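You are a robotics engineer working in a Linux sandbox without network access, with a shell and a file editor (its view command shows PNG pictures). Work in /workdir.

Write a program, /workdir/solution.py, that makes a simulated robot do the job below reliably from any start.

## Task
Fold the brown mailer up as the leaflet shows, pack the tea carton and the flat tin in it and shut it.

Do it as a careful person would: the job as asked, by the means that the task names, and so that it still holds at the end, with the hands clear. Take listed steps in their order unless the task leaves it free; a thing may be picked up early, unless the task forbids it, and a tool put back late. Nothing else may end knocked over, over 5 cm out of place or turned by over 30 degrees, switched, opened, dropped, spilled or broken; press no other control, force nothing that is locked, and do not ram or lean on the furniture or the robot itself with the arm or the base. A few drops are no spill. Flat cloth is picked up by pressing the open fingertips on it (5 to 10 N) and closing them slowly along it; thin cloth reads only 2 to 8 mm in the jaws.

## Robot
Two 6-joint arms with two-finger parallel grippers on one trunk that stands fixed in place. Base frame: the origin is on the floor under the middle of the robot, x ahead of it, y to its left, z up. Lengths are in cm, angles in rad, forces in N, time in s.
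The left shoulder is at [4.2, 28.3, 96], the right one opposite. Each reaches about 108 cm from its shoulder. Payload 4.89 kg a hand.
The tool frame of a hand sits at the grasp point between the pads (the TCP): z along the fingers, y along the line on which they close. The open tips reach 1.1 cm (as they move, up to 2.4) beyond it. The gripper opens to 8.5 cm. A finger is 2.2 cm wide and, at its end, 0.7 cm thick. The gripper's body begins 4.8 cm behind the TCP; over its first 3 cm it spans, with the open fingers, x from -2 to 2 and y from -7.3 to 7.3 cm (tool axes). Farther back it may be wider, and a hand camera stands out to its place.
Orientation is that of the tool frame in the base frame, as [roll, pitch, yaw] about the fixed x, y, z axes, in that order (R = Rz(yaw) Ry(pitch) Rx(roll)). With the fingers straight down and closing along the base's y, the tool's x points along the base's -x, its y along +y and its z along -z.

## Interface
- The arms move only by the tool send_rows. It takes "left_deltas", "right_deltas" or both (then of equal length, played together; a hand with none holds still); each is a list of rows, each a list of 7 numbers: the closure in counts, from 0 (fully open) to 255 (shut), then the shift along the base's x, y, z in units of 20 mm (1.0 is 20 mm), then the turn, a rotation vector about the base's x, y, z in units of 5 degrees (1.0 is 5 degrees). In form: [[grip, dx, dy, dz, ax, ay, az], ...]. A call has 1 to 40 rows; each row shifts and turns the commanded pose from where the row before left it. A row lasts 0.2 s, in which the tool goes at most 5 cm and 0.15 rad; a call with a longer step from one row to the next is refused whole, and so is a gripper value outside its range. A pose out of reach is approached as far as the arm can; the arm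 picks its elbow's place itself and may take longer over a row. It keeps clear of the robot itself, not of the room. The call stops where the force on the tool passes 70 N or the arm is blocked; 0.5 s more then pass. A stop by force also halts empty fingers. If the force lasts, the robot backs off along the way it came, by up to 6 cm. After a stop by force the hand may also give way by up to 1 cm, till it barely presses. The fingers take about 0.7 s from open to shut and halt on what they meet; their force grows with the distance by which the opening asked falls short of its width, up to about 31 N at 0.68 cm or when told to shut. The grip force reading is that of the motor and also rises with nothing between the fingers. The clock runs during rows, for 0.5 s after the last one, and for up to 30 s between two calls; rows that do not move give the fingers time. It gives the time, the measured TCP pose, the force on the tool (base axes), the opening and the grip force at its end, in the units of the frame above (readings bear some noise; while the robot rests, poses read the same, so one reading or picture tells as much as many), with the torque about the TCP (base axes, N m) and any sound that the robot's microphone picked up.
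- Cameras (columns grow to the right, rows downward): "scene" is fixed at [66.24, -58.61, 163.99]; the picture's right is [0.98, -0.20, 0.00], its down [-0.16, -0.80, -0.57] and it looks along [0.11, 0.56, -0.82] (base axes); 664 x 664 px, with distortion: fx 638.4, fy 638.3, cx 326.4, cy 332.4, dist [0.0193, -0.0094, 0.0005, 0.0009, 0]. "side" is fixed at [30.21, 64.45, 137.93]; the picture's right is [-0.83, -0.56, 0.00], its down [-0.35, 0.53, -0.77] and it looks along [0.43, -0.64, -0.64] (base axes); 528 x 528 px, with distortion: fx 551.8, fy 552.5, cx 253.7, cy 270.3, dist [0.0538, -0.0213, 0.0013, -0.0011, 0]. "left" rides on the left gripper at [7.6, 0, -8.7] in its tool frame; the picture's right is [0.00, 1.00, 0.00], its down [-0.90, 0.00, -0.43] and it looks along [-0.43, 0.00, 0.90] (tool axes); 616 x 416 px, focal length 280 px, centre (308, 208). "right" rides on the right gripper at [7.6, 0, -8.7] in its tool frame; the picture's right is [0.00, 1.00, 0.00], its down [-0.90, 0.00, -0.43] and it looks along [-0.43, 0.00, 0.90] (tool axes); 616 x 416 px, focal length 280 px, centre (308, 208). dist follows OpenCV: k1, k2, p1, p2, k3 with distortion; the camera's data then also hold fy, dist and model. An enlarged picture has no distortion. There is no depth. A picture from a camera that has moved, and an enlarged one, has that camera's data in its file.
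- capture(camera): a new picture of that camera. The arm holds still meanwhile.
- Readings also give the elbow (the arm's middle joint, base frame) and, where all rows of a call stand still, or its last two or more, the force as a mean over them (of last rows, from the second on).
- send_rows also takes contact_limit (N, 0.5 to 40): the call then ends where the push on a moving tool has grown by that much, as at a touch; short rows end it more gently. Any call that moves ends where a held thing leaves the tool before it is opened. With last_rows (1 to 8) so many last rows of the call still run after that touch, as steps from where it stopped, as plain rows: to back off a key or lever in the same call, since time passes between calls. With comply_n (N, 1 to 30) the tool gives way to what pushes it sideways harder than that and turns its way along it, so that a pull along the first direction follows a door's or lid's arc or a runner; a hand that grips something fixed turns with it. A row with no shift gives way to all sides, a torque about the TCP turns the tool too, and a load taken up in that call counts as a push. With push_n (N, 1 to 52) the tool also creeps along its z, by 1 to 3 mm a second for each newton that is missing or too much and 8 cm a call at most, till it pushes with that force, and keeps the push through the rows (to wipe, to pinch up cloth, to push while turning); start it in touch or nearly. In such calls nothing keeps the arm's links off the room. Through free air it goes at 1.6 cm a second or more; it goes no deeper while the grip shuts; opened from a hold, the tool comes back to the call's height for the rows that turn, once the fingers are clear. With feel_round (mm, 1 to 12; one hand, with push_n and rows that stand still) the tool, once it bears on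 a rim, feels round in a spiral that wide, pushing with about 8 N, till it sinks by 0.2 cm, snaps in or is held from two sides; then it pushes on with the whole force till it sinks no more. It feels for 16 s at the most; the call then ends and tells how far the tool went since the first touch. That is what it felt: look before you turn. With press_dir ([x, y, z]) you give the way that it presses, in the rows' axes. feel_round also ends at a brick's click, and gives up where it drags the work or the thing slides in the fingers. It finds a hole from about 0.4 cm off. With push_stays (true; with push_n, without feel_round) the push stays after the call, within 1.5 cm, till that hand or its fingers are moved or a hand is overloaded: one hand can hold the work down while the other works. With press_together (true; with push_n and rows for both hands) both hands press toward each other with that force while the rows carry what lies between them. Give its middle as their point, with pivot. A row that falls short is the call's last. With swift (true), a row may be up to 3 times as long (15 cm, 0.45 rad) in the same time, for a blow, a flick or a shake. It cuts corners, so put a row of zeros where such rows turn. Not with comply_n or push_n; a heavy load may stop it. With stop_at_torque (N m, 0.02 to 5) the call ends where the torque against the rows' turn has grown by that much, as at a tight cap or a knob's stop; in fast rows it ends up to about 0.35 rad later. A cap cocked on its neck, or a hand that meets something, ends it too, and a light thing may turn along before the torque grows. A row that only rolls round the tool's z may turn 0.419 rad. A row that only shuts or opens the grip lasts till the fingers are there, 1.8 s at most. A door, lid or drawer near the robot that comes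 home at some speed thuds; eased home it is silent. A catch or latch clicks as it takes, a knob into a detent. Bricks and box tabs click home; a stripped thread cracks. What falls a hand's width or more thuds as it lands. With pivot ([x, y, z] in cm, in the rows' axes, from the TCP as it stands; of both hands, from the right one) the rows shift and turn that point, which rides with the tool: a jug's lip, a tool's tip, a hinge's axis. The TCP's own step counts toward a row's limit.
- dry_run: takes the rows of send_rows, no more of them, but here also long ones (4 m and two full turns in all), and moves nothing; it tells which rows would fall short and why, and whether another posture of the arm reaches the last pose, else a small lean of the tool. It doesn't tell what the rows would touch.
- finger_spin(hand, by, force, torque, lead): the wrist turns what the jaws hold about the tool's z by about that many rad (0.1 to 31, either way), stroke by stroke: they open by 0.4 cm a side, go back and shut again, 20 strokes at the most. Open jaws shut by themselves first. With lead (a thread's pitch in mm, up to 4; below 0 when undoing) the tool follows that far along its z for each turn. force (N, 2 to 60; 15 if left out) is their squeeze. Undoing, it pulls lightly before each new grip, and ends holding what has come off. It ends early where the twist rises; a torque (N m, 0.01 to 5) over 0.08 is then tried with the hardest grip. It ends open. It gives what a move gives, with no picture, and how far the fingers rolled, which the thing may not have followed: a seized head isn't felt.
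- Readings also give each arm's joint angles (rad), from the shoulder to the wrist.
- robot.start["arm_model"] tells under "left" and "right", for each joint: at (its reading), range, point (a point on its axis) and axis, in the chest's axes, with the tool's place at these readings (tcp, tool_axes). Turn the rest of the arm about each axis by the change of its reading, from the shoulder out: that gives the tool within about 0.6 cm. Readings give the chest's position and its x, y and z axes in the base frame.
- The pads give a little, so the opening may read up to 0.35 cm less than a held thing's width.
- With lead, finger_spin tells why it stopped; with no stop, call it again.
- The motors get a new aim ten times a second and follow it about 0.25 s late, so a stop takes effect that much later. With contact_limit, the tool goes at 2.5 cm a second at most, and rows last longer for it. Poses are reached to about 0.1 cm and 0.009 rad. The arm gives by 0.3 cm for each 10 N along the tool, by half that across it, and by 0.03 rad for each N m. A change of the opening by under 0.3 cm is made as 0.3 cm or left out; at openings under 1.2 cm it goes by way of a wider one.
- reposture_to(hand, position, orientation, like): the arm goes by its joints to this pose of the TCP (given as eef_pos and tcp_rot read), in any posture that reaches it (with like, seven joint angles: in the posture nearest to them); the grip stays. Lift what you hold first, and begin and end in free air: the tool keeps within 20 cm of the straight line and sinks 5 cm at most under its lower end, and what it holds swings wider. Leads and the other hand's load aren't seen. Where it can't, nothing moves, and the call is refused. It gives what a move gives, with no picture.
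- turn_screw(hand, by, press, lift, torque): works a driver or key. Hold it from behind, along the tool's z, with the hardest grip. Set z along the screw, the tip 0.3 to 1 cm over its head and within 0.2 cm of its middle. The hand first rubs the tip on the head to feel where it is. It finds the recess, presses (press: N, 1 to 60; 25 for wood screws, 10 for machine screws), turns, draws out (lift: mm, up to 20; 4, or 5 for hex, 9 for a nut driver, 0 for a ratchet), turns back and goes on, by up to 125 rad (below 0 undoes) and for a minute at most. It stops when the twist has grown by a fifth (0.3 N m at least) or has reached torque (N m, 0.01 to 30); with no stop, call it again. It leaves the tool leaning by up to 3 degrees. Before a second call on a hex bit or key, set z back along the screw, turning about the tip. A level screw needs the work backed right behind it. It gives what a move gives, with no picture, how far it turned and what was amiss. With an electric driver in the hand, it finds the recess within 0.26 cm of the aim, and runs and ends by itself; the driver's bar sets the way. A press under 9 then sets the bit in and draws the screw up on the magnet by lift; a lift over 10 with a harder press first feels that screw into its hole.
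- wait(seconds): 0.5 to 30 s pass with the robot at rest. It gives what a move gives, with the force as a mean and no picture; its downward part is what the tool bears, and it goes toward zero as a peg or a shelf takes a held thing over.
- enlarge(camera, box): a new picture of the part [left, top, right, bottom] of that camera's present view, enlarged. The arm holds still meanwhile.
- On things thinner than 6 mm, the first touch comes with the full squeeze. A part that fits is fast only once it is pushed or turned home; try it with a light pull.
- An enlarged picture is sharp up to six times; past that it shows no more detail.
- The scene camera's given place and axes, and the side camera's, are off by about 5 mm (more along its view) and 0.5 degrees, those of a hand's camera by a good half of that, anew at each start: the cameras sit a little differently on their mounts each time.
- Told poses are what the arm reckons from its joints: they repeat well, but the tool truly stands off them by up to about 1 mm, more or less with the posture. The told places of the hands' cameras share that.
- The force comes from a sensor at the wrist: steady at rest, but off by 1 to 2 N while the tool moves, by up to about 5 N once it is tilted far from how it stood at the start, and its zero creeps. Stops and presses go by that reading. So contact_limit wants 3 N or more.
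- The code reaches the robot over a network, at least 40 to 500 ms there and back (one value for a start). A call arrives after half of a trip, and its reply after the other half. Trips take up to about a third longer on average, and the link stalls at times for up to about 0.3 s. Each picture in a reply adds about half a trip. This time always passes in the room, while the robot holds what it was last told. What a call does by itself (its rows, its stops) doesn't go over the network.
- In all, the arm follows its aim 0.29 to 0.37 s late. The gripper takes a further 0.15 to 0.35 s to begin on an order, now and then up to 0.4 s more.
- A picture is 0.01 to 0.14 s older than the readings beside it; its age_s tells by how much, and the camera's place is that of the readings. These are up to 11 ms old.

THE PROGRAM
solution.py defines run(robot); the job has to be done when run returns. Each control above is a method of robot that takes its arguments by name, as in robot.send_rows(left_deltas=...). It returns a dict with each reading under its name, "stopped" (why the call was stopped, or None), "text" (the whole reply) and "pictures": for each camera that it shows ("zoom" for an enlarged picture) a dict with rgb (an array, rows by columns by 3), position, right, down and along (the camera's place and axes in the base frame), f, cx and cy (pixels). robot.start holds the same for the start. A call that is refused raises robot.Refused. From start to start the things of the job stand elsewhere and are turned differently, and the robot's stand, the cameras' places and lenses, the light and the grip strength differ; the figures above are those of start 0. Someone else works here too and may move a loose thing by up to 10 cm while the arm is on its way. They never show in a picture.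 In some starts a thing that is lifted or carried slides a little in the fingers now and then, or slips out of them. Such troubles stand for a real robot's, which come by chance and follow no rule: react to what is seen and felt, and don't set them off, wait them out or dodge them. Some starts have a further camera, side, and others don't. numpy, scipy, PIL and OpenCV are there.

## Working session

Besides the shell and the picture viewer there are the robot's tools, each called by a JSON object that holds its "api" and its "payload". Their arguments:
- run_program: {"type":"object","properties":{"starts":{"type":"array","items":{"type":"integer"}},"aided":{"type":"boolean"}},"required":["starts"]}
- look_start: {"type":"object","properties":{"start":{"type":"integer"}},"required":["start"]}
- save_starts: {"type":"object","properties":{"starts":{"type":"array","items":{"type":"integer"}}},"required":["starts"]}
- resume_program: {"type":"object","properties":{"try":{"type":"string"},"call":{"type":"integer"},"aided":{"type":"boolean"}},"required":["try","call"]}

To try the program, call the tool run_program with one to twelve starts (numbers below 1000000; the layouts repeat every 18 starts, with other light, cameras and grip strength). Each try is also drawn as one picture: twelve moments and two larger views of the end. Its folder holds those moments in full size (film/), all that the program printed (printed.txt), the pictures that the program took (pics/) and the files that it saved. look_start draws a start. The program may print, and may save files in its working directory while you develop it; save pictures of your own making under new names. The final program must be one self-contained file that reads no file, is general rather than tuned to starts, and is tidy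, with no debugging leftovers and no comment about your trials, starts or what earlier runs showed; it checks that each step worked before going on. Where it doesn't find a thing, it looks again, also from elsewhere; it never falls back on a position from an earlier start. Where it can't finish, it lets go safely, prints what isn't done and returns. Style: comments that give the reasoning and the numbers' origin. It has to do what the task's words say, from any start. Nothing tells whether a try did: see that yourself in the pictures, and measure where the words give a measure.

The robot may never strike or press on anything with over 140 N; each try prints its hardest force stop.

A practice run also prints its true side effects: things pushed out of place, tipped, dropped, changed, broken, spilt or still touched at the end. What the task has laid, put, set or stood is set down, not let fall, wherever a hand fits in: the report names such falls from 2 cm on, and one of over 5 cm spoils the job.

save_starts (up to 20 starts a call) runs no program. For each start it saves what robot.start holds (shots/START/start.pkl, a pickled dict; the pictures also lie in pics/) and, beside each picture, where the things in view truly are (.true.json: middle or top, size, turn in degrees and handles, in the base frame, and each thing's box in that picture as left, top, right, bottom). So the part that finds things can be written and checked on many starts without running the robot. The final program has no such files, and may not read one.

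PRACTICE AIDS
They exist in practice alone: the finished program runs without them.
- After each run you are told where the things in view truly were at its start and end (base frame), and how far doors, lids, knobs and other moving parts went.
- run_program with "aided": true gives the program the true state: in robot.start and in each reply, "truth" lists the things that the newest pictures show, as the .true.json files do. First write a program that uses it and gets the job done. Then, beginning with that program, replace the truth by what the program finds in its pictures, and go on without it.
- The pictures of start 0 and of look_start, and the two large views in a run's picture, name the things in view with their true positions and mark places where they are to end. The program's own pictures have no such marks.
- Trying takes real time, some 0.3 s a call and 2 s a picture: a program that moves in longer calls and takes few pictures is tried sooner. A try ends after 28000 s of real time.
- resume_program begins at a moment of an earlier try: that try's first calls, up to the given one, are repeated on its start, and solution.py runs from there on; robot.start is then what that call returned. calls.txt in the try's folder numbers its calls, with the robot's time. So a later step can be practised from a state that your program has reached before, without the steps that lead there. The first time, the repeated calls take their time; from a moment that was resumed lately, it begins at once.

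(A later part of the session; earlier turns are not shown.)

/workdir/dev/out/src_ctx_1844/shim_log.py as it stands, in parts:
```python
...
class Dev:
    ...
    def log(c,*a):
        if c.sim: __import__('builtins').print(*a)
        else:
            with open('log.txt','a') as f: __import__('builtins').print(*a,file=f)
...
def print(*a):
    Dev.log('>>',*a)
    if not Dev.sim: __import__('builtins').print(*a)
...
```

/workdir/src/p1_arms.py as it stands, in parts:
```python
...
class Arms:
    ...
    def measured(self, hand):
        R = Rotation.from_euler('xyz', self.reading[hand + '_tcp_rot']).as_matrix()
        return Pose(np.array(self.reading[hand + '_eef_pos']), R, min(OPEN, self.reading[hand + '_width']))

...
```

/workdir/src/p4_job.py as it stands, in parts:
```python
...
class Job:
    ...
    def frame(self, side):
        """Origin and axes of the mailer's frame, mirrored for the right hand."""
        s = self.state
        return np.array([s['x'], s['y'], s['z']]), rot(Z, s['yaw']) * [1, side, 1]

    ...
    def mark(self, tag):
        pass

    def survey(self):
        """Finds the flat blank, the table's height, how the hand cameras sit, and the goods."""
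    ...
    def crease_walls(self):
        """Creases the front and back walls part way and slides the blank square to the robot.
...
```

View /workdir/runs/042_start19809/film/07_81s.png

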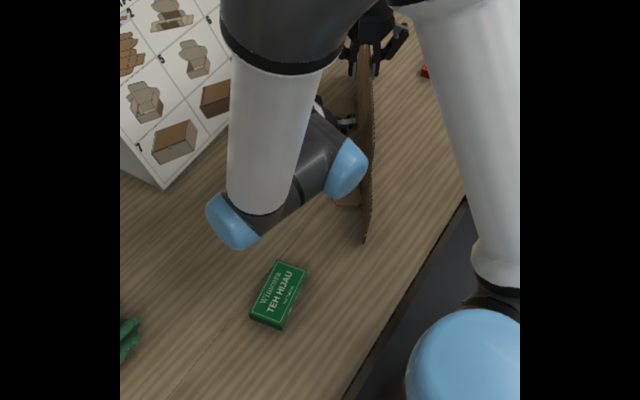

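View /workdir/runs/042_start19809/film/06_71s.png

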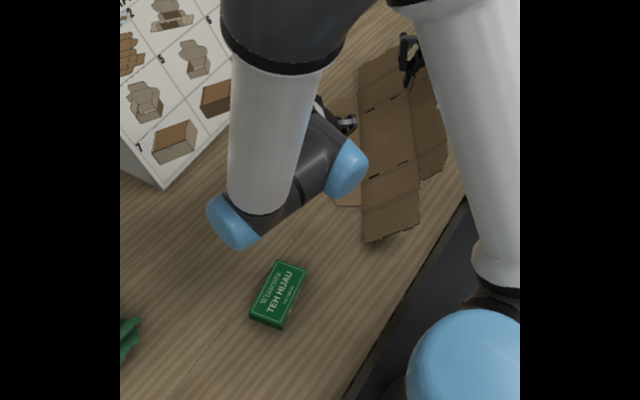

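```bash
cd /workdir; cat dev/build.sh; cat src/shim_log.py src/shim_run.py src/shim_truth.py; cat dev/mkres.py; cat src/res.py; cat dev/kin.py | head -80
```

```text
#!/bin/bash
cd /workdir/src
if [ "$1" = final ]; then
python - <<'PY'
import re
s='\n\n'.join(open(f).read().rstrip('\n')+'\n' for f in ('p1_arms.py','p2_model.py','p3_vision.py','p4_job.py'))
s=s.replace("    def mark(self, tag):\n        pass\n\n","")
s=re.sub(r"(?m)^ *self\.mark\(.*\)\n","",s)
s=s.replace("        self.share = fit(pictures, state, unknowns(), (4, 3))\n        if self.share > FOUND:","        if fit(pictures, state, unknowns(), (4, 3)) > FOUND:")
assert 'self.share' not in s and 'self.mark' not in s
open('/workdir/solution.py','w').write(s)
PY
else
cat p1_arms.py p2_model.py p3_vision.py p4_job.py shim_log.py shim_run.py $2 > /workdir/solution.py
fi
python -c "import ast;ast.parse(open('/workdir/solution.py').read())"
# ---- development shim: logging against truth
import pickle, time as _time
TN={'floor':None,'flap':'tuck flap','left wing':'left lid wing','right wing':'right lid wing'}
class Dev:
    truth={}; now={}; n=0; sim=False; noise=0; rng=np.random.default_rng(0); extra=True; tray=0
    @classmethod
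    def log(c,*a):
        if c.sim: __import__('builtins').print(*a)
        else:
            with open('log.txt','a') as f: __import__('builtins').print(*a,file=f)
    @classmethod
    def note(c,r):
        if r.get('truth'): c.now={t['name'].replace('brown mailer ',''):t for t in r['truth']}; c.truth.update(c.now)
        if r.get('heard'): c.log('   HEARD',r['heard'])
        if r.get('stopped'): c.log('   STOP',r['stopped'][:90])
    @classmethod
    def pose(c):
        T=c.truth; m=T['brown mailer']; a=m['yaw']+90
        if 'left outer wall' in c.now and 'right outer wall' in c.now:
            d=np.array(T['left outer wall']['pivot'])-T['right outer wall']['pivot']; a2=np.degrees(np.arctan2(-d[0],d[1])); a=(a+2*a2)/3 if abs(a-a2)<2 else a2
        return dict(x=m['centre'][0],y=m['centre'][1],z=74.,yaw=a)
    @classmethod
    def angles(c,T=None):
        T=T or c.truth; return {n:T[TN.get(n,n)]['now'] for n in PANELS if TN.get(n,n) in T}
def print(*a):
    Dev.log('>>',*a)
    if not Dev.sim: __import__('builtins').print(*a)
_note=Arms.note
def note(self,r): Dev.note(r); _note(self,r)
Arms.note=note
sh=lambda n:''.join(w[0] for w in n.split()).upper()
def mark(s,tag):
    f=lambda a:'('+' '.join('%.1f'%x for x in a)+')'; o,A=s.frame(s.side); m=s.arms.measured(s.worker); tip=(m.p+m.R[:,2]*tip_reach(m.w)-o)@A
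    t=f"{s.arms.reading['clock']:.0f} {s.worker[0]} {tag}: tip{f(tip)} w{m.w:.2f} F{f(s.force())} H{np.linalg.norm(s.arms.force(s.holder)):.0f}"
    if tag.startswith('LOOK'): t=f"{s.arms.reading['clock']:.0f} {s.worker[0]} {tag}: at{f([s.state[k] for k in ('x','y','z','yaw')])} "+' '.join(f'{sh(n).lower()}={s.state[n]:.0f}' for n in PANELS if abs(s.state[n])>1.5 and s.state[n]!=90)
    if 'brown mailer' in Dev.truth:
        p=Dev.pose(); d=(np.array([p['x'],p['y'],o[2]])-o)@A; t+=f" box{f([d[0],d[1],p['yaw']-s.state['yaw'],Dev.truth['brown mailer']['tilt']])} "
        t+=' '.join(f'{sh(n)}={a:.0f}' for n,a in Dev.angles(Dev.now).items() if abs(a)>1.5 and abs(a-90)>1.5)
    if tag.split()[0] in('grip','lifted','high','over','low','out','down'):
        t+=' ff%.0f'%s.arms.reading[s.worker+'_finger_force']
        for n in('tea carton','flat tin'):
            if n in Dev.now:
                g=Dev.now[n]; near=np.linalg.norm(g['centre']-m.p)<7
                t+=' '+n[:3]+f([*((g['centre']-o)@A),(g['yaw']+45)%90-45,g['tilt']])+('in'+f((g['centre']-m.p)@m.R) if near else '')
    Dev.log(t)
    if Dev.sim: s.arms.robot.shot(tag)
Job.mark=mark
_look=Job.look
def look(s,e=None):
    t=_time.process_time()
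    try: p=_look(s,e)
    except Trouble: s.mark('LOOK failed %.2f'%getattr(s.eyes,'share',0)); raise
    s.mark('LOOK n%d %.2f %.0fs'%(len(p),getattr(s.eyes,'share',0),_time.process_time()-t)); return p
Job.look=look
_ai=Arms.__init__
def ai(s,r): _ai(s,r); Dev.arms=s
Arms.__init__=ai
_take=Eyes.take
def take(s,hand):
    import traceback
    r=s.robot.capture(camera=hand); Dev.note(r); s.arms=Dev.arms
    where=[f.name for f in traceback.extract_stack() if hasattr(Job,f.name)]
    pickle.dump(dict(picture=r['pictures'][hand],hand=hand,pose=tuple(s.arms.measured(hand)),other=tuple(s.arms.measured('left' if hand=='right' else 'right')),truth=dict(Dev.truth),now=list(Dev.now),state=dict(s.state),mounts={k:v.copy() for k,v in s.mounts.items()},goods={g.name:v for g,v in s.goods.items()},where=where,clock=s.arms.reading['clock']),open('look%02d.pkl'%Dev.n,'wb')); Dev.n+=1
    return Picture(r['pictures'][hand],s.mounts[hand])
Eyes.take=take
_fg=Eyes.find_goods
def fg(s,p):
    f=_fg(s,p)
    for g,q in f.items():
        t=Dev.truth.get(g.name); Dev.log('   good',g.name,np.round(q,1),'' if not t else 'err %s'%np.round([*(q[:2]-t['centre'][:2]),(q[3]-t['yaw']+90)%180-90],1))
    if not f: Dev.log('   no good')
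    return f
Eyes.find_goods=fg
_cal=Eyes.calibrate
def cal(s,p):
    r=_cal(s,p); Dev.log('   calibrate',r,{k:round(s.state[k],2) for k in('x','y','z','yaw')},{k:np.round(v,2).tolist() for k,v in s.mounts.items()}); return r
Eyes.calibrate=cal
_run=run
def run(robot):
    import traceback
    Dev.note(robot.start)
    try: _run(robot)
    except Exception: Dev.log(traceback.format_exc()); raise
# ---- development shim: truth instead of vision (replica)
def find_good(picture,good,z,held=False):
    t=Dev.truth[good.name]; return np.array([*t['centre'][:2],t['centre'][2]-good.size[2]/2,t['yaw']])
def is_at(p,good,place): return np.linalg.norm((find_good(0,good,0)-place)[:2])<1
def block(good,place,margin=0):
    return np.array(list(product((-.5,.5),(-.5,.5),(0,1))))*good.size@rot(Z,place[3]).T+place[:3]
class Eyes:
    def __init__(s,robot):
        s.robot=robot; s.state=dict.fromkeys(PANELS,0.); s.state.update(z=74.); s.goods={}; Dev.sim=type(robot).__name__=='Sim'; Dev.note(robot.start)
    def take(s,hand): r=s.robot.reply(); return np.array(r[hand+'_eef_pos'])+Rotation.from_euler('xyz',r[hand+'_tcp_rot']).apply(CAMERA)
    def set(s):
        p=Dev.pose(); p.pop('z')
        for k,m in(('x',1),('y',1),('yaw',4)): p[k]+=Dev.noise*m*Dev.rng.normal()
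        s.state.update(p); s.state.update(Dev.angles()); return True
    def find_blank(s,p): s.state['z']=74.4; return s.set()
    def calibrate(s,p): return s.set()
    def track(s,p,e):
        s.set()
        for n in PANELS:
            if n.split(' ',1)[-1] in SIDE_PARTS and abs(s.state[n]-90)<15: s.state[n]=90
        return True
    def find_goods(s,p):
        for g in(TEA,TIN): s.goods[g]=find_good(0,g,0); s.goods[g][2]=s.state['z']
        return s.goods
    def spots_of(s,eye,g,z):
        t=Dev.truth[g.name]; P=Dev.rng.uniform(-.5,.5,(2000,3)); P[:,2]=np.sign(P[:,2])/2; P=P*g.size@t['R'].T+t['centre']
        return eye+(P-eye)*(z-eye[2])/(P[:,2:]-eye[2])
"""python dev/mkres.py run look 'code' -> src/res.py"""
import sys,pickle,numpy as np
d=pickle.load(open(f'/workdir/runs/{sys.argv[1]}/look{int(sys.argv[2]):02d}.pkl','rb'))
st={k:float(v) for k,v in d['state'].items()}
open('/workdir/src/res.py','w').write(f'''
def _run(robot):
    j=Job(robot); j.state.update({st}); j.side={1 if d['hand']=='left' else -1}
    for h,m in { {k:v.tolist() for k,v in d['mounts'].items()} }.items(): j.eyes.mounts[h][:]=m
    for g in(TEA,TIN): j.eyes.goods[g]=np.array({ {k:v.tolist() for k,v in d['goods'].items()} }[g.name])
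    exec({sys.argv[3]!r},{{**globals(),'j':j}})
''')

def _run(robot):
    j=Job(robot); j.state.update({'x': 49.21612315580392, 'y': -8.366731473008981, 'yaw': 0.08061931714902845, 'z': 73.96636786532811, 'floor': 0.0, 'back wall': 88.29653470167304, 'front wall': 89.68968868321105, 'lid': 0.8199275605898295, 'flap': 0.0, 'left front ear': 85.91401955527407, 'left back ear': 87.16945286980798, 'left wing': 0.0, 'left outer wall': 90.0, 'left wall top': 90.0, 'left inner wall': 90.0, 'left front tab': 0.0, 'left back tab': 0.0, 'right front ear': 83.20325463614664, 'right back ear': 85.17479766242613, 'right wing': 0.0, 'right outer wall': 0.0, 'right wall top': 27.427584545732582, 'right inner wall': 0.6380610228829969, 'right front tab': 0.0, 'right back tab': 0.0}); j.side=-1
    for h,m in {'left': [-0.06086913975851154, -0.11534058780191889, -0.5068772397071594, -0.06559799026492555, 0.02591670631815332, -0.09329451143531639], 'right': [-0.23059177531209155, 0.23461105783434716, -0.2551406011923518, 0.020270760293118147, 0.18034743895152466, 0.04550306583884209]}.items(): j.eyes.mounts[h][:]=m
    for g in(TEA,TIN): j.eyes.goods[g]=np.array({'tea carton': [47.13319879544118, 9.7485494117785, 73.96425909366543, 90.63533656178309], 'flat tin': [42.972370723628, -38.459205222698884, 73.96707763995501, 13.228194024103631]}[g.name])
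    exec("\ntry:\n    j.pack(TIN,j.lay_tin); j.shut(); print('done')\nexcept Trouble as t: print('GIVE UP',t); j.let_go()\n",{**globals(),'j':j})
"""replays recorded box-frame paths (out/NAME.path) through the arms of all layouts"""
import sys,pickle,numpy as np
from sim import layout,H
from arms import Arms,Rot
def frame(n):
    L=layout(n); return L,np.array([*L['xy'],74.]),Rot.from_euler('z',L['yaw'],degrees=True).as_matrix()
def choose(L): return 1 if L['yaw']<0 else -1
if __name__=='__main__':
    rec=[x for f in sys.argv[1].split(',') for x in pickle.load(open(f'out/{f}.path','rb'))]
    first=sys.argv[1][0]=='a'
    if first: rec=rec[:[t for t,p in rec].index('placed')]
    for n in range(18) if first else [(44,-7,1),(44,-7,-1),(44,3,1),(56,-7,1),(56,-7,-1),(64,-3,1),(64,-3,-1)]:
        if first: L,O,B=frame(n); s0=choose(L)
        else: L=layout(11); L.update(xy=n[:2],yaw=0); O=np.array([*n[:2],74.]); B=np.eye(3); s0=n[2]
        pass; M=np.diag([1,s0,1]); A=Arms(L['start']); seen={}; least=(9,''); j6=0
        cur={h:(np.array(L['start'][h+'_eef_pos']),Rot.from_euler('xyz',L['start'][h+'_tcp_rot']).as_matrix()) for h in H}; W={h:8.5 for h in H}
        for tag,P in rec:
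            new=dict(cur)
            for k,(p,R,w) in P.items(): h='left' if k*s0>0 else 'right'; new[h]=(O+B@M@p,B@M@R@M); W[h]=w
            d={h:(new[h][0]-cur[h][0],Rot.from_matrix(new[h][1]@cur[h][1].T).as_rotvec()) for h in H}
            m=int(max(1,*(np.linalg.norm(a)/4+np.linalg.norm(b)/.3 for a,b in d.values())))
            for t in np.arange(1,m+1)/m:
                ps={h:(cur[h][0]+t*d[h][0],Rot.from_rotvec(t*d[h][1]).as_matrix()@cur[h][1]) for h in H}; q0=dict(A.q)
                for w in A.step(ps,W):
                    k=w[0].replace('left','L').replace('right','R'); 
                    if 'limit 2' not in k: seen.setdefault(tag,{}); seen[tag][k]=min(seen[tag].get(k,9),w[1]) if 'near' in k else ''
                    if 'reach' in k: h=w[0].split()[0]; A.q[h]=q0[h]
                for h in H:
                    if A.q[h][2]<least[0]: least=(round(A.q[h][2],2),tag)
                    j6=max(j6,abs(A.q[h][5]))
                    T=lambda *x:ps[h][0]+ps[h][1]@np.array(x)
                    lim=min(T(0,0,-26)[0]-18.5,T(0,0,0)[0]-(18 if T(0,0,0)[2]<86 else 10))
                    if lim<0: seen.setdefault(tag,{})['pedestal']=round(min(seen.get(tag,{}).get('pedestal',0),lim))
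            cur=new
        print(n,L['xy'],L['yaw'],'elbow',*least,'j6 %.1f'%j6,'; '.join(t+': '+', '.join(f'{k} {v}' for k,v in x.items()) for t,x in seen.items())[:400])
```

```bash
cd /workdir; cat > src/res.py <<'EOF'

_mv=Job.move
def mv(s,work=None,hold=None,**o):
    if isinstance(work,list) and len(work)==15 and o.get('speed')==1.5 and not getattr(s,'did',0):
        s.did=1
        for i,p in enumerate(work):
            _mv(s,p,**o); r=s.arms.reading; h=s.holder; O,A=s.frame(s.side); m=s.arms.measured(h)
            s.mark('lift %d'%i)
            Dev.log('    holder F',np.round(np.array(r[h+'_force'])@A,1),'T',r[h+'_ft_torque'],'tip',np.round((m.p+m.R[:,2]*2.42-O)@A,2),'q',r[h+'_joint angles'],r[s.worker+'_joint angles'])
            if i in (0,8,11,13,14): s.arms.robot.capture(camera='scene'); s.arms.robot.capture(camera=h)
        return True
    return _mv(s,work,hold,**o)
Job.move=mv
def _run(robot):
    j=Job(robot); j.survey()
    try: j.crease_walls()
    except Trouble as t:
        print('T',t); r=j.arms.reading; Dev.log(r['text'])
EOF
dev/build.sh x res.py; sed -n 480,500p src/p4_job.py
```

```text
    def raise_walls(self):
        def with_ears(end):                       # pressed on the blank, they bend outward
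            return {f'{end} wall': (89, 80), **{f'{hand} {end} ear': (-17, ANY) for hand in HAND.values()}}

        self.side = 1 if self.state['yaw'] < 0 else -1            # the hand that the front edge faces
        self.achieve(self.crease_walls, {'front wall': (63, 40), 'back wall': (45, 30)})
        self.achieve(self.fold_front_wall, with_ears('front'))
        self.side *= -1
        self.achieve(self.fold_back_wall, {**with_ears('back'), 'front wall': (88, ANY)})

    # ---- ears and side walls

    def fold_ear(self, end, angle):
        """Folds in the back (end 1) or front (-1) ear from the angle at which it stands."""
        up, inner = swing(-end * U, 88)
        crease = np.array([end * HALF_DEPTH, EAR_CREASE, SKIN]) + up * 1.7

        def pose(angle):
            along, normal = V * cos(angle) + inner * sin(angle), inner * cos(angle) - V * sin(angle)
            if end > 0:                           # leant far out, to pass under the lid's wing
```

{"api": "run_program", "payload": {"starts": [19809], "aided": true}}

```text
start 19809: the program ran to its end; ended at 150 s after 73 calls; force stops 0; side effects: mailer left inner is still touched; picture: runs/043_start19809/film.png
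truly, at the start (base frame, cm): brown mailer middle [34.8, -1.6, 74.1], turned -58.0 degrees; tea carton middle [34.4, 35.1, 75.0], turned -79.0 degrees; brown mailer inside top [35.1, -1.4, 74.3], turned -58.0 degrees; flat tin middle [37.5, -28.0, 74.9], turned 96.0 degrees; brown mailer tuck flap middle [56.4, 11.7, 74.1], turned to -0.0 degrees (shut 90.0, open 0.0); mailer leaflet middle [74.2, 9.0, 87.3], turned -87.0 degrees; brown mailer right inner wall middle [44.8, -17.9, 74.1], turned to 0.0 degrees (shut 90.0, open 0.0); brown mailer left lid wing middle [44.0, 16.2, 74.1], turned to 0.0 degrees (shut 90.0, open 0.0); brown mailer right wall top middle [43.0, -15.0, 74.1], turned to 0.0 degrees (shut 90.0, open 0.0); brown mailer right back ear middle [47.9, -6.7, 74.1], turned to 0.0 degrees (shut 90.0, open 0.0); brown mailer right lid wing middle [54.9, -1.3, 74.1], turned to 0.0 degrees (shut 90.0, open 0.0); brown mailer lid middle [49.4, 7.4, 74.1], turned to -0.0 degrees (shut 90.0, open 0.0); brown mailer right outer wall middle [41.2, -12.1, 74.1], turned to -0.0 degrees (shut 90.0, open 0.0); brown mailer left back ear middle [36.2, 12.4, 74.1], turned to 0.0 degrees (shut 90.0, open 0.0); brown mailer back wall middle [42.2, 3.0, 74.1], turned to -0.0 degrees (shut 90.0, open 0.0); brown mailer right front ear middle [33.4, -15.7, 74.1], turned to -0.0 degrees (shut 90.0, open 0.0)
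truly, at the end (base frame, cm): brown mailer middle [43.5, 3.0, 74.2], turned -90.0 degrees; tea carton middle [34.4, 35.1, 75.0], turned -79.0 degrees; brown mailer inside top [43.9, 3.0, 74.3], turned -90.0 degrees; flat tin middle [37.5, -28.0, 74.9], turned 96.0 degrees; brown mailer left wall top middle [43.5, 18.8, 74.1], turned to -0.4 degrees (shut 90.0, open 0.0); brown mailer left inner wall middle [43.5, 22.2, 74.1], turned to 0.6 degrees (shut 90.0, open 0.0); brown mailer left outer wall middle [43.5, 15.3, 74.2], turned to -0.3 degrees (shut 90.0, open 0.0); brown mailer left front ear middle [36.7, 14.2, 76.9], turned to -0.0 degrees (shut 90.0, open 0.0); brown mailer front wall middle [36.6, 3.0, 77.0], turned to 64.6 degrees (shut 90.0, open 0.0); brown mailer left back ear middle [51.1, 14.2, 76.4], turned to 1.0 degrees (shut 90.0, open 0.0); brown mailer right front ear middle [36.6, -8.2, 76.9], turned to -0.0 degrees (shut 90.0, open 0.0); brown mailer left lid wing middle [57.3, 13.3, 82.6], turned to 0.1 degrees (shut 90.0, open 0.0); brown mailer right outer wall middle [43.5, -9.2, 74.2], turned to 0.2 degrees (shut 90.0, open 0.0); brown mailer back wall middle [51.3, 3.0, 76.4], turned to 45.9 degrees (shut 90.0, open 0.0); brown mailer right wall top middle [43.5, -12.7, 74.2], turned to -0.0 degrees (shut 90.0, open 0.0); brown mailer right back ear middle [51.1, -8.2, 76.3], turned to 0.5 degrees (shut 90.0, open 0.0)
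truly, parts that move: brown mailer tuck flap turns from 90 (shut) to 0 (open) degrees: -0 at the start, -0 to -0 on the way, -0 at the end; brown mailer right inner wall turns from 90 (shut) to 0 (open) degrees: 0 at the start, 0 to 0 on the way, -0 at the end; brown mailer left lid wing turns from 90 (shut) to 0 (open) degrees: 0 at the start, 0 to 0.1 on the way, 0.1 at the end; brown mailer right wall top turns from 90 (shut) to 0 (open) degrees: 0 at the start, 0 to 0 on the way, -0 at the end; brown mailer right back ear turns from 90 (shut) to 0 (open) degrees: 0 at the start, 0 to 0.5 on the way, 0.5 at the end; brown mailer right lid wing turns from 90 (shut) to 0 (open) degrees: 0 at the start, 0 to 0.4 on the way, 0.4 at the end; brown mailer lid turns from 90 (shut) to 0 (open) degrees: -0 at the start, -0.5 to 0.7 on the way, -0.4 at the end; brown mailer right outer wall turns from 90 (shut) to 0 (open) degrees: -0 at the start, -0 to 3.1 on the way, 0.2 at the end
```

```bash
cd /workdir; cp dev/out/final_v3.py solution.py; cut -c1-260 runs/043_start19809/log.txt; ls runs/043_start19809/pics | tail -22
```

```text
   STOP stopped in row 16 (left hand): the force on the tool changed by as much as was asked; the 
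17 l touch: tip(0.0 4.0 0.2) w0.00 F(0.3 -0.4 0.4) H1 box(0.1 0.0 -0.1 0.0) 
   calibrate True {'x': np.float64(34.84), 'y': np.float64(-1.58), 'z': np.float64(73.91), 'yaw': np.float64(31.57)} {'left': [0.01, -0.09, -0.1, -0.1, 0.01, -0.23], 'right': [-0.19, 0.04, 0.04, -0.03, 0.04, 0.01]}
   good tea carton [ 34.5  35.2  73.9 100.5] err [ 0.1  0.1 -0.5]
   good flat tin [ 37.5 -28.   73.9  95.4] err [ 0.  -0.  -0.6]
53 r LOOK n2 0.92 0s: at(34.9 -1.6 73.9 31.7)  box(-0.1 0.0 0.0 0.0) 
63 r pry z=-0.04 k=0.36: tip(-9.3 2.9 0.5) w5.21 F(-7.5 0.3 3.9) H27 box(-0.1 0.0 0.3 0.0) 
72 r top: tip(-4.8 2.9 11.9) w5.25 F(-8.6 1.9 4.8) H28 box(1.2 -0.0 0.1 38.0) BW=38 FW=8 LOW=2 ROW=2
74 r set: tip(-10.2 2.9 5.3) w5.04 F(0.3 0.3 -0.2) H27 box(0.2 -0.1 0.3 15.0) BW=15 LOW=3 ROW=3
78 r lift 0: tip(-6.0 3.0 4.2) w8.50 F(-4.8 1.5 0.5) H27 box(0.3 -0.1 0.3 20.0) BW=20 ROW=3
    holder F [ 2.3 -3.9 27. ] T [-0.34, 0.27, -0.09] tip [9.31 1.72 0.86] q [0.23, 0.585, 0.0, 2.311, 3.044, 0.873, -0.607] [0.632, 0.26, 0.0, 2.48, 2.934, 1.587, -1.494]
80 r lift 1: tip(-5.6 2.9 5.6) w8.04 F(-0.8 0.4 -1.3) H28 box(0.5 -0.1 0.3 25.0) BW=25 ROW=3
    holder F [ 2.1 -4.  27.2] T [-0.36, 0.28, -0.09] tip [9.31 1.71 0.86] q [0.23, 0.585, 0.0, 2.311, 3.044, 0.871, -0.607] [0.634, 0.216, 0.0, 2.478, 2.916, 1.588, -1.494]
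82 r lift 2: tip(-5.2 3.0 6.9) w7.52 F(-1.4 0.4 -0.6) H28 box(0.8 -0.0 0.3 29.0) BW=29 FW=2 ROW=3
    holder F [ 2.1 -3.8 27.3] T [-0.34, 0.29, -0.09] tip [9.31 1.71 0.86] q [0.23, 0.585, 0.0, 2.311, 3.044, 0.871, -0.607] [0.632, 0.173, 0.0, 2.471, 2.878, 1.588, -1.494]
84 r lift 3: tip(-4.6 2.9 8.2) w6.95 F(-2.2 0.7 -0.9) H28 box(1.0 -0.0 0.3 34.0) BW=33 FW=3 ROW=3
    holder F [ 2.2 -3.7 27.5] T [-0.33, 0.28, -0.09] tip [9.31 1.71 0.86] q [0.23, 0.585, 0.0, 2.311, 3.044, 0.871, -0.607] [0.634, 0.138, 0.0, 2.463, 2.861, 1.59, -1.494]
86 r lift 4: tip(-4.1 3.0 9.2) w6.51 F(-1.8 1.1 -0.4) H27 box(1.2 -0.0 0.1 38.0) BW=38 FW=4 LOW=3 ROW=3
    holder F [ 2.5 -3.9 27.1] T [-0.41, 0.31, -0.1] tip [9.3  1.71 0.86] q [0.23, 0.585, 0.0, 2.311, 3.044, 0.873, -0.607] [0.63, 0.11, 0.0, 2.442, 2.812, 1.59, -1.497]
88 r lift 5: tip(-3.3 2.9 10.3) w5.92 F(-1.3 0.2 -1.6) H28 box(1.5 -0.1 0.2 42.0) BW=42 FW=5 LOW=3 ROW=3
    holder F [ 2.2 -3.8 27.3] T [-0.38, 0.27, -0.08] tip [9.31 1.72 0.86] q [0.23, 0.585, 0.0, 2.311, 3.044, 0.871, -0.607] [0.63, 0.091, 0.0, 2.414, 2.768, 1.59, -1.497]
90 r lift 6: tip(-2.6 3.0 11.2) w5.35 F(-2.2 -0.2 -0.9) H28 box(1.8 0.0 0.2 47.0) BW=47 FW=5 LOW=3 ROW=3
    holder F [ 2.3 -3.7 27.2] T [-0.38, 0.27, -0.09] tip [9.31 1.72 0.87] q [0.23, 0.585, 0.0, 2.311, 3.044, 0.871, -0.607] [0.628, 0.077, 0.0, 2.386, 2.726, 1.59, -1.499]
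92 r lift 7: tip(-1.7 3.0 12.1) w4.87 F(-2.1 1.1 -0.7) H28 box(2.2 -0.0 0.1 52.0) BW=51 FW=6 LOW=3 ROW=2
    holder F [ 2.5 -4.1 27.4] T [-0.41, 0.28, -0.09] tip [9.31 1.72 0.87] q [0.23, 0.585, 0.0, 2.311, 3.044, 0.871, -0.607] [0.627, 0.072, 0.0, 2.356, 2.69, 1.59, -1.501]
94 r lift 8: tip(-0.8 2.9 12.8) w4.33 F(-1.8 0.4 -1.0) H28 box(2.5 -0.0 0.3 56.0) BW=56 FW=6 LOW=3 ROW=2
    holder F [ 2.6 -3.9 27.6] T [-0.41, 0.31, -0.1] tip [9.31 1.72 0.88] q [0.23, 0.585, 0.0, 2.311, 3.044, 0.871, -0.607] [0.627, 0.07, 0.0, 2.327, 2.66, 1.59, -1.501]
97 r lift 9: tip(0.3 2.9 13.5) w3.76 F(-1.9 1.4 -0.4) H28 box(2.9 -0.0 0.1 61.0) BW=61 FW=6 LOW=3 ROW=2
    holder F [ 2.1 -3.9 28. ] T [-0.39, 0.29, -0.09] tip [9.31 1.72 0.9 ] q [0.23, 0.585, 0.0, 2.311, 3.042, 0.871, -0.607] [0.623, 0.075, 0.0, 2.293, 2.632, 1.59, -1.504]
99 r lift 10: tip(1.3 3.0 14.0) w3.28 F(-2.1 1.1 -0.8) H29 box(3.3 0.0 0.3 66.0) BW=66 FW=6 LBE=-2 LOW=2 ROW=2
    holder F [ 2.  -4.  28.4] T [-0.41, 0.28, -0.07] tip [9.31 1.72 0.91] q [0.23, 0.585, 0.0, 2.311, 3.042, 0.871, -0.607] [0.621, 0.084, 0.0, 2.264, 2.611, 1.588, -1.506]
101 r lift 11: tip(2.4 3.0 14.3) w2.69 F(-1.3 -0.1 -0.8) H29 box(3.8 0.0 0.0 71.0) BW=71 FW=6 LBE=-2 LOW=2 ROW=2
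    holder F [ 2.4 -3.8 28.6] T [-0.4, 0.3, -0.1] tip [9.31 1.72 0.92] q [0.23, 0.583, 0.0, 2.311, 3.042, 0.871, -0.607] [0.618, 0.108, 0.0, 2.196, 2.513, 1.587, -1.51]
104 r lift 12: tip(3.5 3.0 14.5) w2.39 F(-1.3 1.2 -0.3) H27 box(4.3 -0.1 0.2 77.0) BW=76 FW=4 LOW=2 ROW=2
    holder F [ 2.8 -4.4 26.9] T [-0.37, 0.28, -0.09] tip [9.32 1.7  0.86] q [0.23, 0.585, 0.0, 2.311, 3.042, 0.873, -0.607] [0.616, 0.145, 0.0, 2.107, 2.393, 1.583, -1.511]
105 r lift 13: tip(4.7 3.0 14.7) w2.39 F(-1.2 -0.2 -1.4) H27 box(4.8 -0.0 0.3 82.0) BW=82 FW=4 LOW=2 ROW=2
    holder F [ 2.8 -4.5 26.8] T [-0.39, 0.3, -0.09] tip [9.32 1.7  0.85] q [0.23, 0.585, 0.0, 2.311, 3.044, 0.873, -0.607] [0.609, 0.19, 0.0, 2.018, 2.276, 1.574, -1.517]
108 r lift 14: tip(6.1 3.0 14.7) w2.39 F(-1.0 -0.5 -0.1) H27 box(5.3 -0.1 0.0 87.0) BW=87 FW=4
    holder F [ 1.6 -3.6 27.1] T [-0.41, 0.3, -0.08] tip [9.32 1.7  0.85] q [0.23, 0.585, 0.0, 2.311, 3.044, 0.873, -0.607] [0.607, 0.243, 0.0, 1.923, 2.166, 1.573, -1.518]
112 r pinch: tip(5.1 3.0 15.0) w0.27 F(-0.9 -0.1 0.3) H27 box(5.3 -0.0 0.3 88.0) BW=88 FW=3
129 r down: tip(-5.5 3.0 4.0) w0.27 F(0.5 -0.4 1.6) H1 box(0.1 -0.1 0.1 1.0) BW=47 ff24 tea(18.9 -31.5 1.1 11.0 0.0) fla(-11.6 23.8 1.0 6.0 0.0)
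150 r free: tip(-8.0 2.9 9.7) w3.00 F(0.5 0.2 -0.6) H38 box(0.1 0.0 0.0 0.0) BW=46 FW=65
029_right.json
029_right.png
044_scene.json
044_scene.png
045_left.json
045_left.png
056_scene.json
056_scene.png
057_left.json
057_left.png
062_scene.json
062_scene.png
063_left.json
063_left.png
066_scene.json
066_scene.png
067_left.json
067_left.png
069_scene.json
069_scene.png
070_left.json
070_left.png
```

```bash
cd /workdir; cat > solution.py <<'EOF'
def run(robot):
    s=robot.start
    print(s['text'][:2500])
    for c in ('scene','side','left','right'):
        r=robot.capture(camera=c)
    print([(t['name'][13:],t.get('now')) for t in r['truth']])
    print([t for t in r['truth'] if t['name']=='brown mailer'])
EOF
```

```text
(no output)
```

{"api": "resume_program", "payload": {"try": "042_start19809", "call": 33, "aided": true}}

```text
start 19809: the program ran to its end; ended at 83 s after 4 calls; force stops 1, the hardest at 70 N; side effects: mailer front is still touched; mailer back is still touched; picture: runs/044_start19809/film.png
truly, at the start (base frame, cm): brown mailer middle [34.8, -1.6, 74.1], turned -58.0 degrees; tea carton middle [34.4, 35.1, 75.0], turned -79.0 degrees; brown mailer inside top [35.1, -1.4, 74.3], turned -58.0 degrees; flat tin middle [37.5, -28.0, 74.9], turned 96.0 degrees; brown mailer tuck flap middle [56.4, 11.7, 74.1], turned to -0.0 degrees (shut 90.0, open 0.0); mailer leaflet middle [74.2, 9.0, 87.3], turned -87.0 degrees; brown mailer right inner wall middle [44.8, -17.9, 74.1], turned to 0.0 degrees (shut 90.0, open 0.0); brown mailer left lid wing middle [44.0, 16.2, 74.1], turned to 0.0 degrees (shut 90.0, open 0.0); brown mailer right wall top middle [43.0, -15.0, 74.1], turned to 0.0 degrees (shut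 90.0, open 0.0); brown mailer right back ear middle [47.9, -6.7, 74.1], turned to 0.0 degrees (shut 90.0, open 0.0); brown mailer right lid wing middle [54.9, -1.3, 74.1], turned to 0.0 degrees (shut 90.0, open 0.0); brown mailer lid middle [49.4, 7.4, 74.1], turned to -0.0 degrees (shut 90.0, open 0.0); brown mailer right outer wall middle [41.2, -12.1, 74.1], turned to -0.0 degrees (shut 90.0, open 0.0); brown mailer left back ear middle [36.2, 12.4, 74.1], turned to 0.0 degrees (shut 90.0, open 0.0); brown mailer back wall middle [42.2, 3.0, 74.1], turned to -0.0 degrees (shut 90.0, open 0.0); brown mailer right front ear middle [33.4, -15.7, 74.1], turned to -0.0 degrees (shut 90.0, open 0.0)
truly, at the end (base frame, cm): brown mailer middle [39.4, 1.2, 79.8], turned -58.0 degrees; tea carton middle [34.4, 35.1, 75.0], turned -79.0 degrees; brown mailer inside top [39.5, 1.3, 79.4], turned -58.0 degrees; flat tin middle [37.5, -28.0, 74.9], turned 96.0 degrees; brown mailer back wall middle [42.3, 3.0, 74.2], turned to 86.2 degrees (shut 90.0, open 0.0); brown mailer front wall middle [39.1, 1.0, 88.4], turned to 3.7 degrees (shut 90.0, open 0.0); brown mailer lid middle [49.6, 7.5, 74.1], turned to 0.7 degrees (shut 90.0, open 0.0); brown mailer right front ear middle [45.0, -8.5, 88.3], turned to -0.0 degrees (shut 90.0, open 0.0); brown mailer right back ear middle [48.1, -6.6, 74.2], turned to 0.8 degrees (shut 90.0, open 0.0); brown mailer left back ear middle [36.3, 12.4, 74.2], turned to 1.0 degrees (shut 90.0, open 0.0); brown mailer right lid wing middle [55.0, -1.2, 74.2], turned to 0.7 degrees (shut 90.0, open 0.0); brown mailer left lid wing middle [44.2, 16.2, 74.2], turned to 0.1 degrees (shut 90.0, open 0.0); brown mailer right outer wall middle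 [45.9, -9.2, 79.8], turned to 1.3 degrees (shut 90.0, open 0.0); brown mailer left outer wall middle [33.0, 11.6, 79.8], turned to 1.1 degrees (shut 90.0, open 0.0); brown mailer left front ear middle [33.2, 10.6, 88.3], turned to -0.0 degrees (shut 90.0, open 0.0); brown mailer tuck flap middle [56.5, 11.8, 74.2], turned to -0.0 degrees (shut 90.0, open 0.0)
truly, parts that move: brown mailer tuck flap turns from 90 (shut) to 0 (open) degrees: -0 at the start, -0 to -0 on the way, -0 at the end; brown mailer right inner wall turns from 90 (shut) to 0 (open) degrees: 0 at the start, 0 to 0 on the way, 0 at the end; brown mailer left lid wing turns from 90 (shut) to 0 (open) degrees: 0 at the start, 0 to 0.1 on the way, 0.1 at the end; brown mailer right wall top turns from 90 (shut) to 0 (open) degrees: 0 at the start, 0 to 0 on the way, -0 at the end; brown mailer right back ear turns from 90 (shut) to 0 (open) degrees: 0 at the start, 0 to 0.8 on the way, 0.8 at the end; brown mailer right lid wing turns from 90 (shut) to 0 (open) degrees: 0 at the start, 0 to 0.7 on the way, 0.7 at the end; brown mailer lid turns from 90 (shut) to 0 (open) degrees: -0 at the start, -0 to 0.7 on the way, 0.7 at the end; brown mailer right outer wall turns from 90 (shut) to 0 (open) degrees: -0 at the start, -0 to 2.8 on the way, 1.3 at the end
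clock: 80.7
left_eef_pos: [43.83, 3.49, 76.73]
left_tcp_rot: [-2.618, 0.504, 2.388]
left_force: [0.8, 3.4, 3.0]
left_ft_torque: [-0.24, 0.08, -0.05]
left_width: 0.0
left_finger_force: 22.8
left_joint angles: [0.229, 0.578, 0.0, 2.313, 3.035, 0.873, -0.609]
left_elbow: [28.5, 36.09, 131.61]
right_eef_pos: [41.68, -1.0, 91.09]
right_tcp_rot: [3.14, -0.001, -1.018]
right_force: [-1.4, -0.2, 0.4]
right_ft_torque: [-0.02, -0.02, 0.01]
right_width: 2.39
right_finger_force: 0.3
right_joint angles: [0.606, 0.243, 0.0, 1.922, 2.164, 1.573, -1.518]
right_elbow: [14.01, -35.59, 137.21]
right joints allow a turn about the tool's z of: [4.538, -1.396]
chest position: [-0.02, 0.0, 95.99]
chest axes: [[1.0, 0.0, 0.0001], [0.0, 1.0, 0.0], [-0.0001, 0.0, 1.0]]
stops so far: 1, the hardest at 70 N
stopped in row 18 (left hand): the force on the tool passed its limit at 70 N (the readings are from after the stop); the commanded pose is now the measured one
[('', None), ('', None), ('inside', None), ('', None), ('back wall', 86.2), ('front wall', 3.7), ('lid', 0.7), ('right front ear', -0.0), ('right back ear', 0.8), ('left back ear', 1.0), ('right lid wing', 0.7), ('left lid wing', 0.1), ('right outer wall', 1.3), ('left outer wall', 1.1), ('left front ear', -0.0), ('tuck flap', -0.0)]
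[{'name': 'brown mailer', 'centre': [39.4, 1.2, 79.8], 'size': [18.1, 11.1, 0.3], 'yaw': -58.0, 'tilt': 87, 'foot_top_z': [74.2, 85.3]}]
```

```bash
cd /workdir; cp dev/out/final_v3.py solution.py; sed -n 1,275p src/p3_vision.py
```

```text
# ----------------------------------------------------------------------------------------- vision

# Card and table are about equally bright, but the card is redder: log(red / green) is 0.05 higher
# on its inner face and 0.1 on its outer one, in light and in shade.
REDDER = 0.05
HALO = 0.45               # the dark cut edge makes the card look wider by so many pixels
FOUND = 0.55              # share of the outline that has to be seen; a good fit has 0.75 to 0.95
STANDING = ('front wall', 'back wall', 'lid')     # these shift a little when others are folded


def edge_spots():
    """Spots along all edges of the flat blank: their panel's number, place and outward direction."""
    spots = []
    for number, panel in enumerate(PANELS.values()):
        for a, b in zip(panel.outline, np.roll(panel.outline, -1, 0)):
            count = int(np.linalg.norm(b - a) / 0.7)
            spots += [(number, a + (b - a) * (i + 0.5) / count, np.cross(unit(b - a), Z)) for i in range(count)]
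    return map(np.array, zip(*spots))


def slabs():
    """Each panel as planes (normal, offset) that bound it: inner face, outer face, cut edges."""
    planes = np.zeros((len(PANELS), 12, 4))
    planes[:, 0], planes[:, 1:] = (*Z, 2 * SKIN), (*-Z, 0)
    for row, panel in zip(planes, PANELS.values()):
        normals = np.cross(unit(np.roll(panel.outline, -1, 0) - panel.outline), Z)
        row[2:2 + len(normals)] = np.c_[normals, np.sum(normals * panel.outline, 1)]
    return planes


SPOT_PANEL, SPOT_PLACE, SPOT_OUT = edge_spots()
SLABS = slabs()


def folded(state):
    """Rotation and shift that take each panel from the flat blank to its place in the base frame."""
    placed = {None: (rot(Z, state['yaw']), np.array([state['x'], state['y'], state['z']]))}
    for name, panel in PANELS.items():
        R, shift = placed[panel.parent]
        turn = rot(panel.axis, state[name])
        placed[name] = R @ turn, shift + R @ (panel.pivot - turn @ panel.pivot)
    return tuple(map(np.array, zip(*(placed[name] for name in PANELS))))


def spots_at(state, places, panels):
    R, shift = folded(state)
    return np.einsum('nij,nj->ni', R[panels], places) + shift[panels]


def first_hit(state, eye, rays, points=0):
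    """The panel that each ray meets first (-1 for none), and a point's height over the face met."""
    R, shift = folded(state)
    normals = np.einsum('pij,pkj->pki', R, SLABS[..., :3])
    room = SLABS[..., 3] - np.einsum('pki,pi->pk', normals, eye - shift)
    rate = np.einsum('ni,pki->npk', rays, normals, optimize=True) + 1e-9
    depth = room / rate
    entry = np.where(rate < 0, depth, 0)
    near = entry.max(2)
    near[near >= np.where(rate > 0, depth, np.inf).min(2)] = np.inf
    panel, rows = near.argmin(1), np.arange(len(rays))
    face = entry[rows, panel].argmax(1)
    height = np.sum(normals[panel, face] * (points - eye), 1) - room[panel, face]
    return np.where(np.isfinite(near.min(1)), panel, -1), height


class Picture:
    """A camera's picture; mount holds the camera's true shift and turn from its told place."""

    def __init__(self, data, mount):
        self.told = np.array(data['position']), np.array([data['right'], data['down'], data['along']])
        self.f, self.centre, self.mount = data['f'], np.array([data['cx'], data['cy']]) - 0.5, mount
        rgb = cv2.GaussianBlur(data['rgb'].astype(np.float32), (0, 0), 0.7)
        red, green, blue = np.log(rgb + 2).transpose(2, 0, 1)
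        self.redness, self.brownness, self.light = red - green, red - blue, red
        # The grippers are black, and so is what lies beyond the picture's border.
        lit = cv2.GaussianBlur(rgb.max(2), (0, 0), 1.5) > 40
        self.usable = cv2.erode(lit.astype(np.float32), np.ones((5, 5)), borderValue=0)

    def camera(self):
        eye, axes = self.told
        return eye + self.mount[:3] @ axes, Rotation.from_rotvec(self.mount[3:], degrees=True).as_matrix() @ axes

    def project(self, points):
        eye, axes = self.camera()
        seen = (points - eye) @ axes.T
        return self.centre + self.f * seen[..., :2] / np.maximum(seen[..., 2:], 1)

    def rays(self, pixels):
        return unit(np.c_[(pixels - self.centre) / self.f, np.ones(len(pixels))] @ self.camera()[1])


def sample(image, pixels):
    return map_coordinates(image, [pixels[..., 1], pixels[..., 0]], order=1)


class Edges:
    """The edges of the mailer that a picture should show, and the steps in colour across them."""

    def __init__(self, picture, state, whole=False):
        panel, place, out = SPOT_PANEL, SPOT_PLACE, SPOT_OUT
        pixel, ahead, beyond, above = (picture.project(spots_at(state, place + 0.1 * d, panel))
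                                       for d in (0, np.cross(Z, out), out, Z))
        along = unit(ahead - pixel)
        normal = along[:, ::-1] * (1, -1)
        normal *= np.sign(np.sum((beyond - pixel) * normal, 1))[:, None]
        # Of the two faces' edges it is the outermost one that makes the outline.
        place = place + SKIN * np.outer(np.sign(np.sum((above - pixel) * normal, 1)), Z)
        points = spots_at(state, place, panel)
        pixel, eye = picture.project(points), picture.camera()[0]
        keep = first_hit(state, eye, picture.rays(pixel - 0.7 * normal))[0] == panel
        free = np.ones(len(panel), bool)          # only table or room behind the edge
        for distance in (0.7, 3):
            other, height = first_hit(state, eye, picture.rays(pixel + distance * normal), points)
            free &= other < 0
            keep &= (other < 0) | (height > 0.8)
        if not whole:
            keep &= sample(picture.usable, pixel) > 0.99
        if keep.any() and not whole:                            # the other arm is grey, white or blue
            brown = sample(picture.brownness, pixel - 2 * normal)
            keep &= brown > np.median(brown[keep]) - 0.25
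        self.picture = picture
        self.panel, self.place, self.pixel, self.normal, self.along, self.free = (
            a[keep] for a in (panel, place, pixel, normal, along, free))

    def strength(self, reach):
        """Offsets across the edges in pixels, and how well each looks like the edge (1 is well)."""
        offsets = np.arange(-reach - 5, reach + 5.1, 0.5)
        grid = (self.pixel[:, None, None] + (offsets + HALO)[:, None, None] * self.normal[:, None, None]
                + np.arange(-2, 3)[:, None] * self.along[:, None, None])
        red, light = (-9 * gaussian_filter1d(sample(image, grid).mean(2), 2.5, order=1)[:, 10:-10]
                      for image in (self.picture.redness, self.picture.light))
        # Card in front of card differs mostly in brightness, either way round.
        return offsets[10:-10], np.where(self.free[:, None], red / REDDER, np.hypot(red / REDDER, light / 0.3))

    def found(self, reach):
        """Each edge's likeliest offset and its weight."""
        offsets, strength = self.strength(reach)
        peak = (strength[:, 1:-1] > strength[:, :-2]) & (strength[:, 1:-1] >= strength[:, 2:])
        best = 1 + np.argmax(peak * np.minimum(strength[:, 1:-1], 1.2) * np.exp(-0.5 * (offsets[1:-1] / reach) ** 2), 1)
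        a, b, c = (strength[np.arange(len(best)), best + k] for k in (-1, 0, 1))
        good = (b > a) & (b >= c) & (b > 0.25)
        offset = offsets[best] + 0.25 * (a - c) / np.where(good, a - 2 * b + c, np.inf)
        return offset, good * np.minimum(b, 1) * np.where(self.free, 1, 0.3)

    def pairs(self, state, gap):
        """Points just inside and just outside the outline, as the camera sees it."""
        points = spots_at(state, self.place, self.panel)
        across = self.normal @ self.picture.camera()[1][:2]
        return np.array([points - gap * across, points + gap * across])[:, self.free]

    def shift(self, state):
        """How far the edges move across themselves in another state."""
        return np.sum((self.picture.project(spots_at(state, self.place, self.panel)) - self.pixel) * self.normal, 1)


def fit(pictures, state, unknowns, reaches=(7, 4, 3)):
    """Fits the model's edges to the pictures' and returns the share of its outline that is found.

    unknowns lists (container, key, spread): what may change, and by about how much.
    """
    def values():
        return np.array([box[key] for box, key, _ in unknowns])

    start, spread = values(), np.array([s for _, _, s in unknowns])
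    for reach in reaches:
        edges = [Edges(picture, state) for picture in pictures]
        offset, weight = map(np.concatenate, zip(*(e.found(reach) for e in edges)))
        columns = []
        for box, key, s in unknowns:
            box[key] += 0.01 * s
            columns.append(np.concatenate([e.shift(state) for e in edges]) / 0.01)
            box[key] -= 0.01 * s
        J, step = np.array(columns).T, np.zeros(len(unknowns))
        for scale in np.geomspace(reach, 0.8, 8):
            # Neighbouring spots share their errors, so each counts as a fifth of a reading to a pixel.
            w = 0.2 * weight / (1 + ((offset - J @ step) / scale) ** 2) ** 2
            step = np.linalg.solve(J.T * w @ J + np.eye(len(step)), J.T * w @ offset + (start - values()) / spread)
        for (box, key, s), change in zip(unknowns, step):
            box[key] += change * s
    free = np.concatenate([e.free for e in edges])
    return np.sum(free & (weight > 0) & (np.abs(offset - J @ step) < 1.5)) / max(free.sum(), 60)


def support(pictures, state):
    """Grows with each of the model's edges that the pictures show, and falls with each they lack."""
    total = 0
    for picture in pictures:
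        edges = Edges(picture, state)
        strength = np.clip(edges.strength(1)[1].max(1, initial=0), 0, 1)
        total += np.sum(np.where(edges.free, strength - 0.4, 0.5 * (strength - 0.5)))
    return total


def scan(pictures, state, name, low, high):
    """Sets a fold to the angle that the pictures bear out best; in doubt it stays where it is."""
    start = state[name]
    tips = [spots_at({**state, name: a}, SPOT_PLACE, SPOT_PANEL) for a in (start, start + 1)]
    step = 0.4 / np.linalg.norm(tips[1] - tips[0], axis=1).max()
    angles = start + step * np.arange(np.floor((low - start) / step), np.ceil((high - start) / step) + 1)
    state[name] = max(angles, key=lambda a: support(pictures, {**state, name: a}) - min(3, abs(a - start) / 4))


def search(pictures, state, reach, turn):
    """Tries all places within reach (cm) and turn (degrees) for a redder inside of the outline."""
    step = max(reach / 30, 0.4)
    line = np.arange(-reach, reach + 0.01, step)
    shifts = np.stack(np.meshgrid(line, line, [0]), -1).reshape(-1, 1, 3)
    origin = np.array([state['x'], state['y'], state['z']])
    turns = np.arange(-turn, turn + 0.01, 3 * step)
    score = np.zeros((len(turns), len(shifts)))
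    for picture in pictures:
        edges = Edges(picture, state, whole=True)
        pairs = edges.pairs(state, step + 0.3)[:, ::3] - origin
        red = cv2.GaussianBlur(picture.redness, (0, 0), 1.5)
        red = np.pad(np.where(picture.usable > 0, red, np.nan), 1, constant_values=np.nan)
        for row, angle in zip(score, turns):
            pixels = picture.project(pairs[:, None] @ rot(Z, angle).T + origin + shifts)
            column, line = np.clip(pixels + 1.5, 0, np.array(red.shape[::-1]) - 1).astype(int).transpose(3, 0, 1, 2)
            inside, outside = red[line, column]
            row += np.nansum(np.clip((inside - outside) / REDDER, -1, 1), 1)
    i, j = np.unravel_index(score.argmax(), score.shape)
    state.update(x=origin[0] + shifts[j, 0, 0], y=origin[1] + shifts[j, 0, 1], yaw=state['yaw'] + turns[i])


def coloured(picture, good):
    """The pixels in a good's colour, with its white print filled in."""
    # log(red * blue / green ** 2) is about -0.08 for wood and card, -1.5 for the tea, 1.5 for the tin.
    # The darker a pixel, the more of that may be grain.
    mask = good.hue * (2 * picture.redness - picture.brownness + 0.08) > 0.2 + 6 * np.exp(-picture.light)
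    return cv2.morphologyEx(cv2.medianBlur(mask.astype(np.uint8), 3), cv2.MORPH_CLOSE, np.ones((5, 5)))


def on_level(picture, pixels, z):
    eye, rays = picture.camera()[0], picture.rays(pixels)
    return eye + rays * (z - eye[2]) / np.minimum(rays[:, 2:], -0.01)


def spots_of(picture, good, z):
    """The places that show a good's colour, taken to be at a height z."""
    # Card in deep shade lacks blue and so passes for green, but unlike the tea it is redder than the table.
    mask = cv2.morphologyEx(coloured(picture, good), cv2.MORPH_OPEN, np.ones((5, 5)))
    mask &= good.hue * (picture.redness - np.median(picture.redness)) > 0
    return on_level(picture, np.argwhere(mask)[:, ::-1], z)


def block(good, place, margin=0):
    """The corners of a level good whose underside's middle and turn are (x, y, z, yaw)."""
    cube = np.array(list(product((-0.5, 0.5), (-0.5, 0.5), (0, 1))))
    return cube * (good.size + 2 * margin * (U + V)) @ rot(Z, place[3]).T + place[:3]


def is_at(picture, good, place):
    """Whether a good's colour fills its outline at a place or, in glare, at least keeps within it."""
    mask = coloured(picture, good)
    corners = (picture.project(block(good, place, margin)).round().astype(np.int32) for margin in (0, 0.8))
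    inside, near = (cv2.fillConvexPoly(np.zeros_like(mask), cv2.convexHull(c), 1) > 0 for c in corners)
    patches = cv2.connectedComponents(mask)[1]
    own = np.isin(patches, patches[inside & (mask > 0)])
    filled, beyond = np.sum(own & inside) / inside.sum(), np.sum(own & ~near) / inside.sum()
    return filled > min(0.88, 0.1 + 30 * beyond)  # a shift of 1 cm across it leaves 0.8 filled


def find_good(picture, good, z, held=False):
    """Place (x, y, z, yaw) of a level good with its underside at z, or near z if held; or None.

    Each patch of its colour is compared with the outline of such a block, by how far both reach in
    24 directions. That tells it from other things of that colour.
    """
    length, width, height = good.size
    directions = np.array([(cos(a), sin(a)) for a in range(0, 360, 15)]).T
    eye, axes = picture.camera()
    least, place = 0.25, None                     # the true good fits to about 0.1
    for patch in cv2.findContours(coloured(picture, good), cv2.RETR_EXTERNAL, cv2.CHAIN_APPROX_SIMPLE)[0]:
        patch = patch[:, 0]
        top = on_level(picture, patch, z + height)
```

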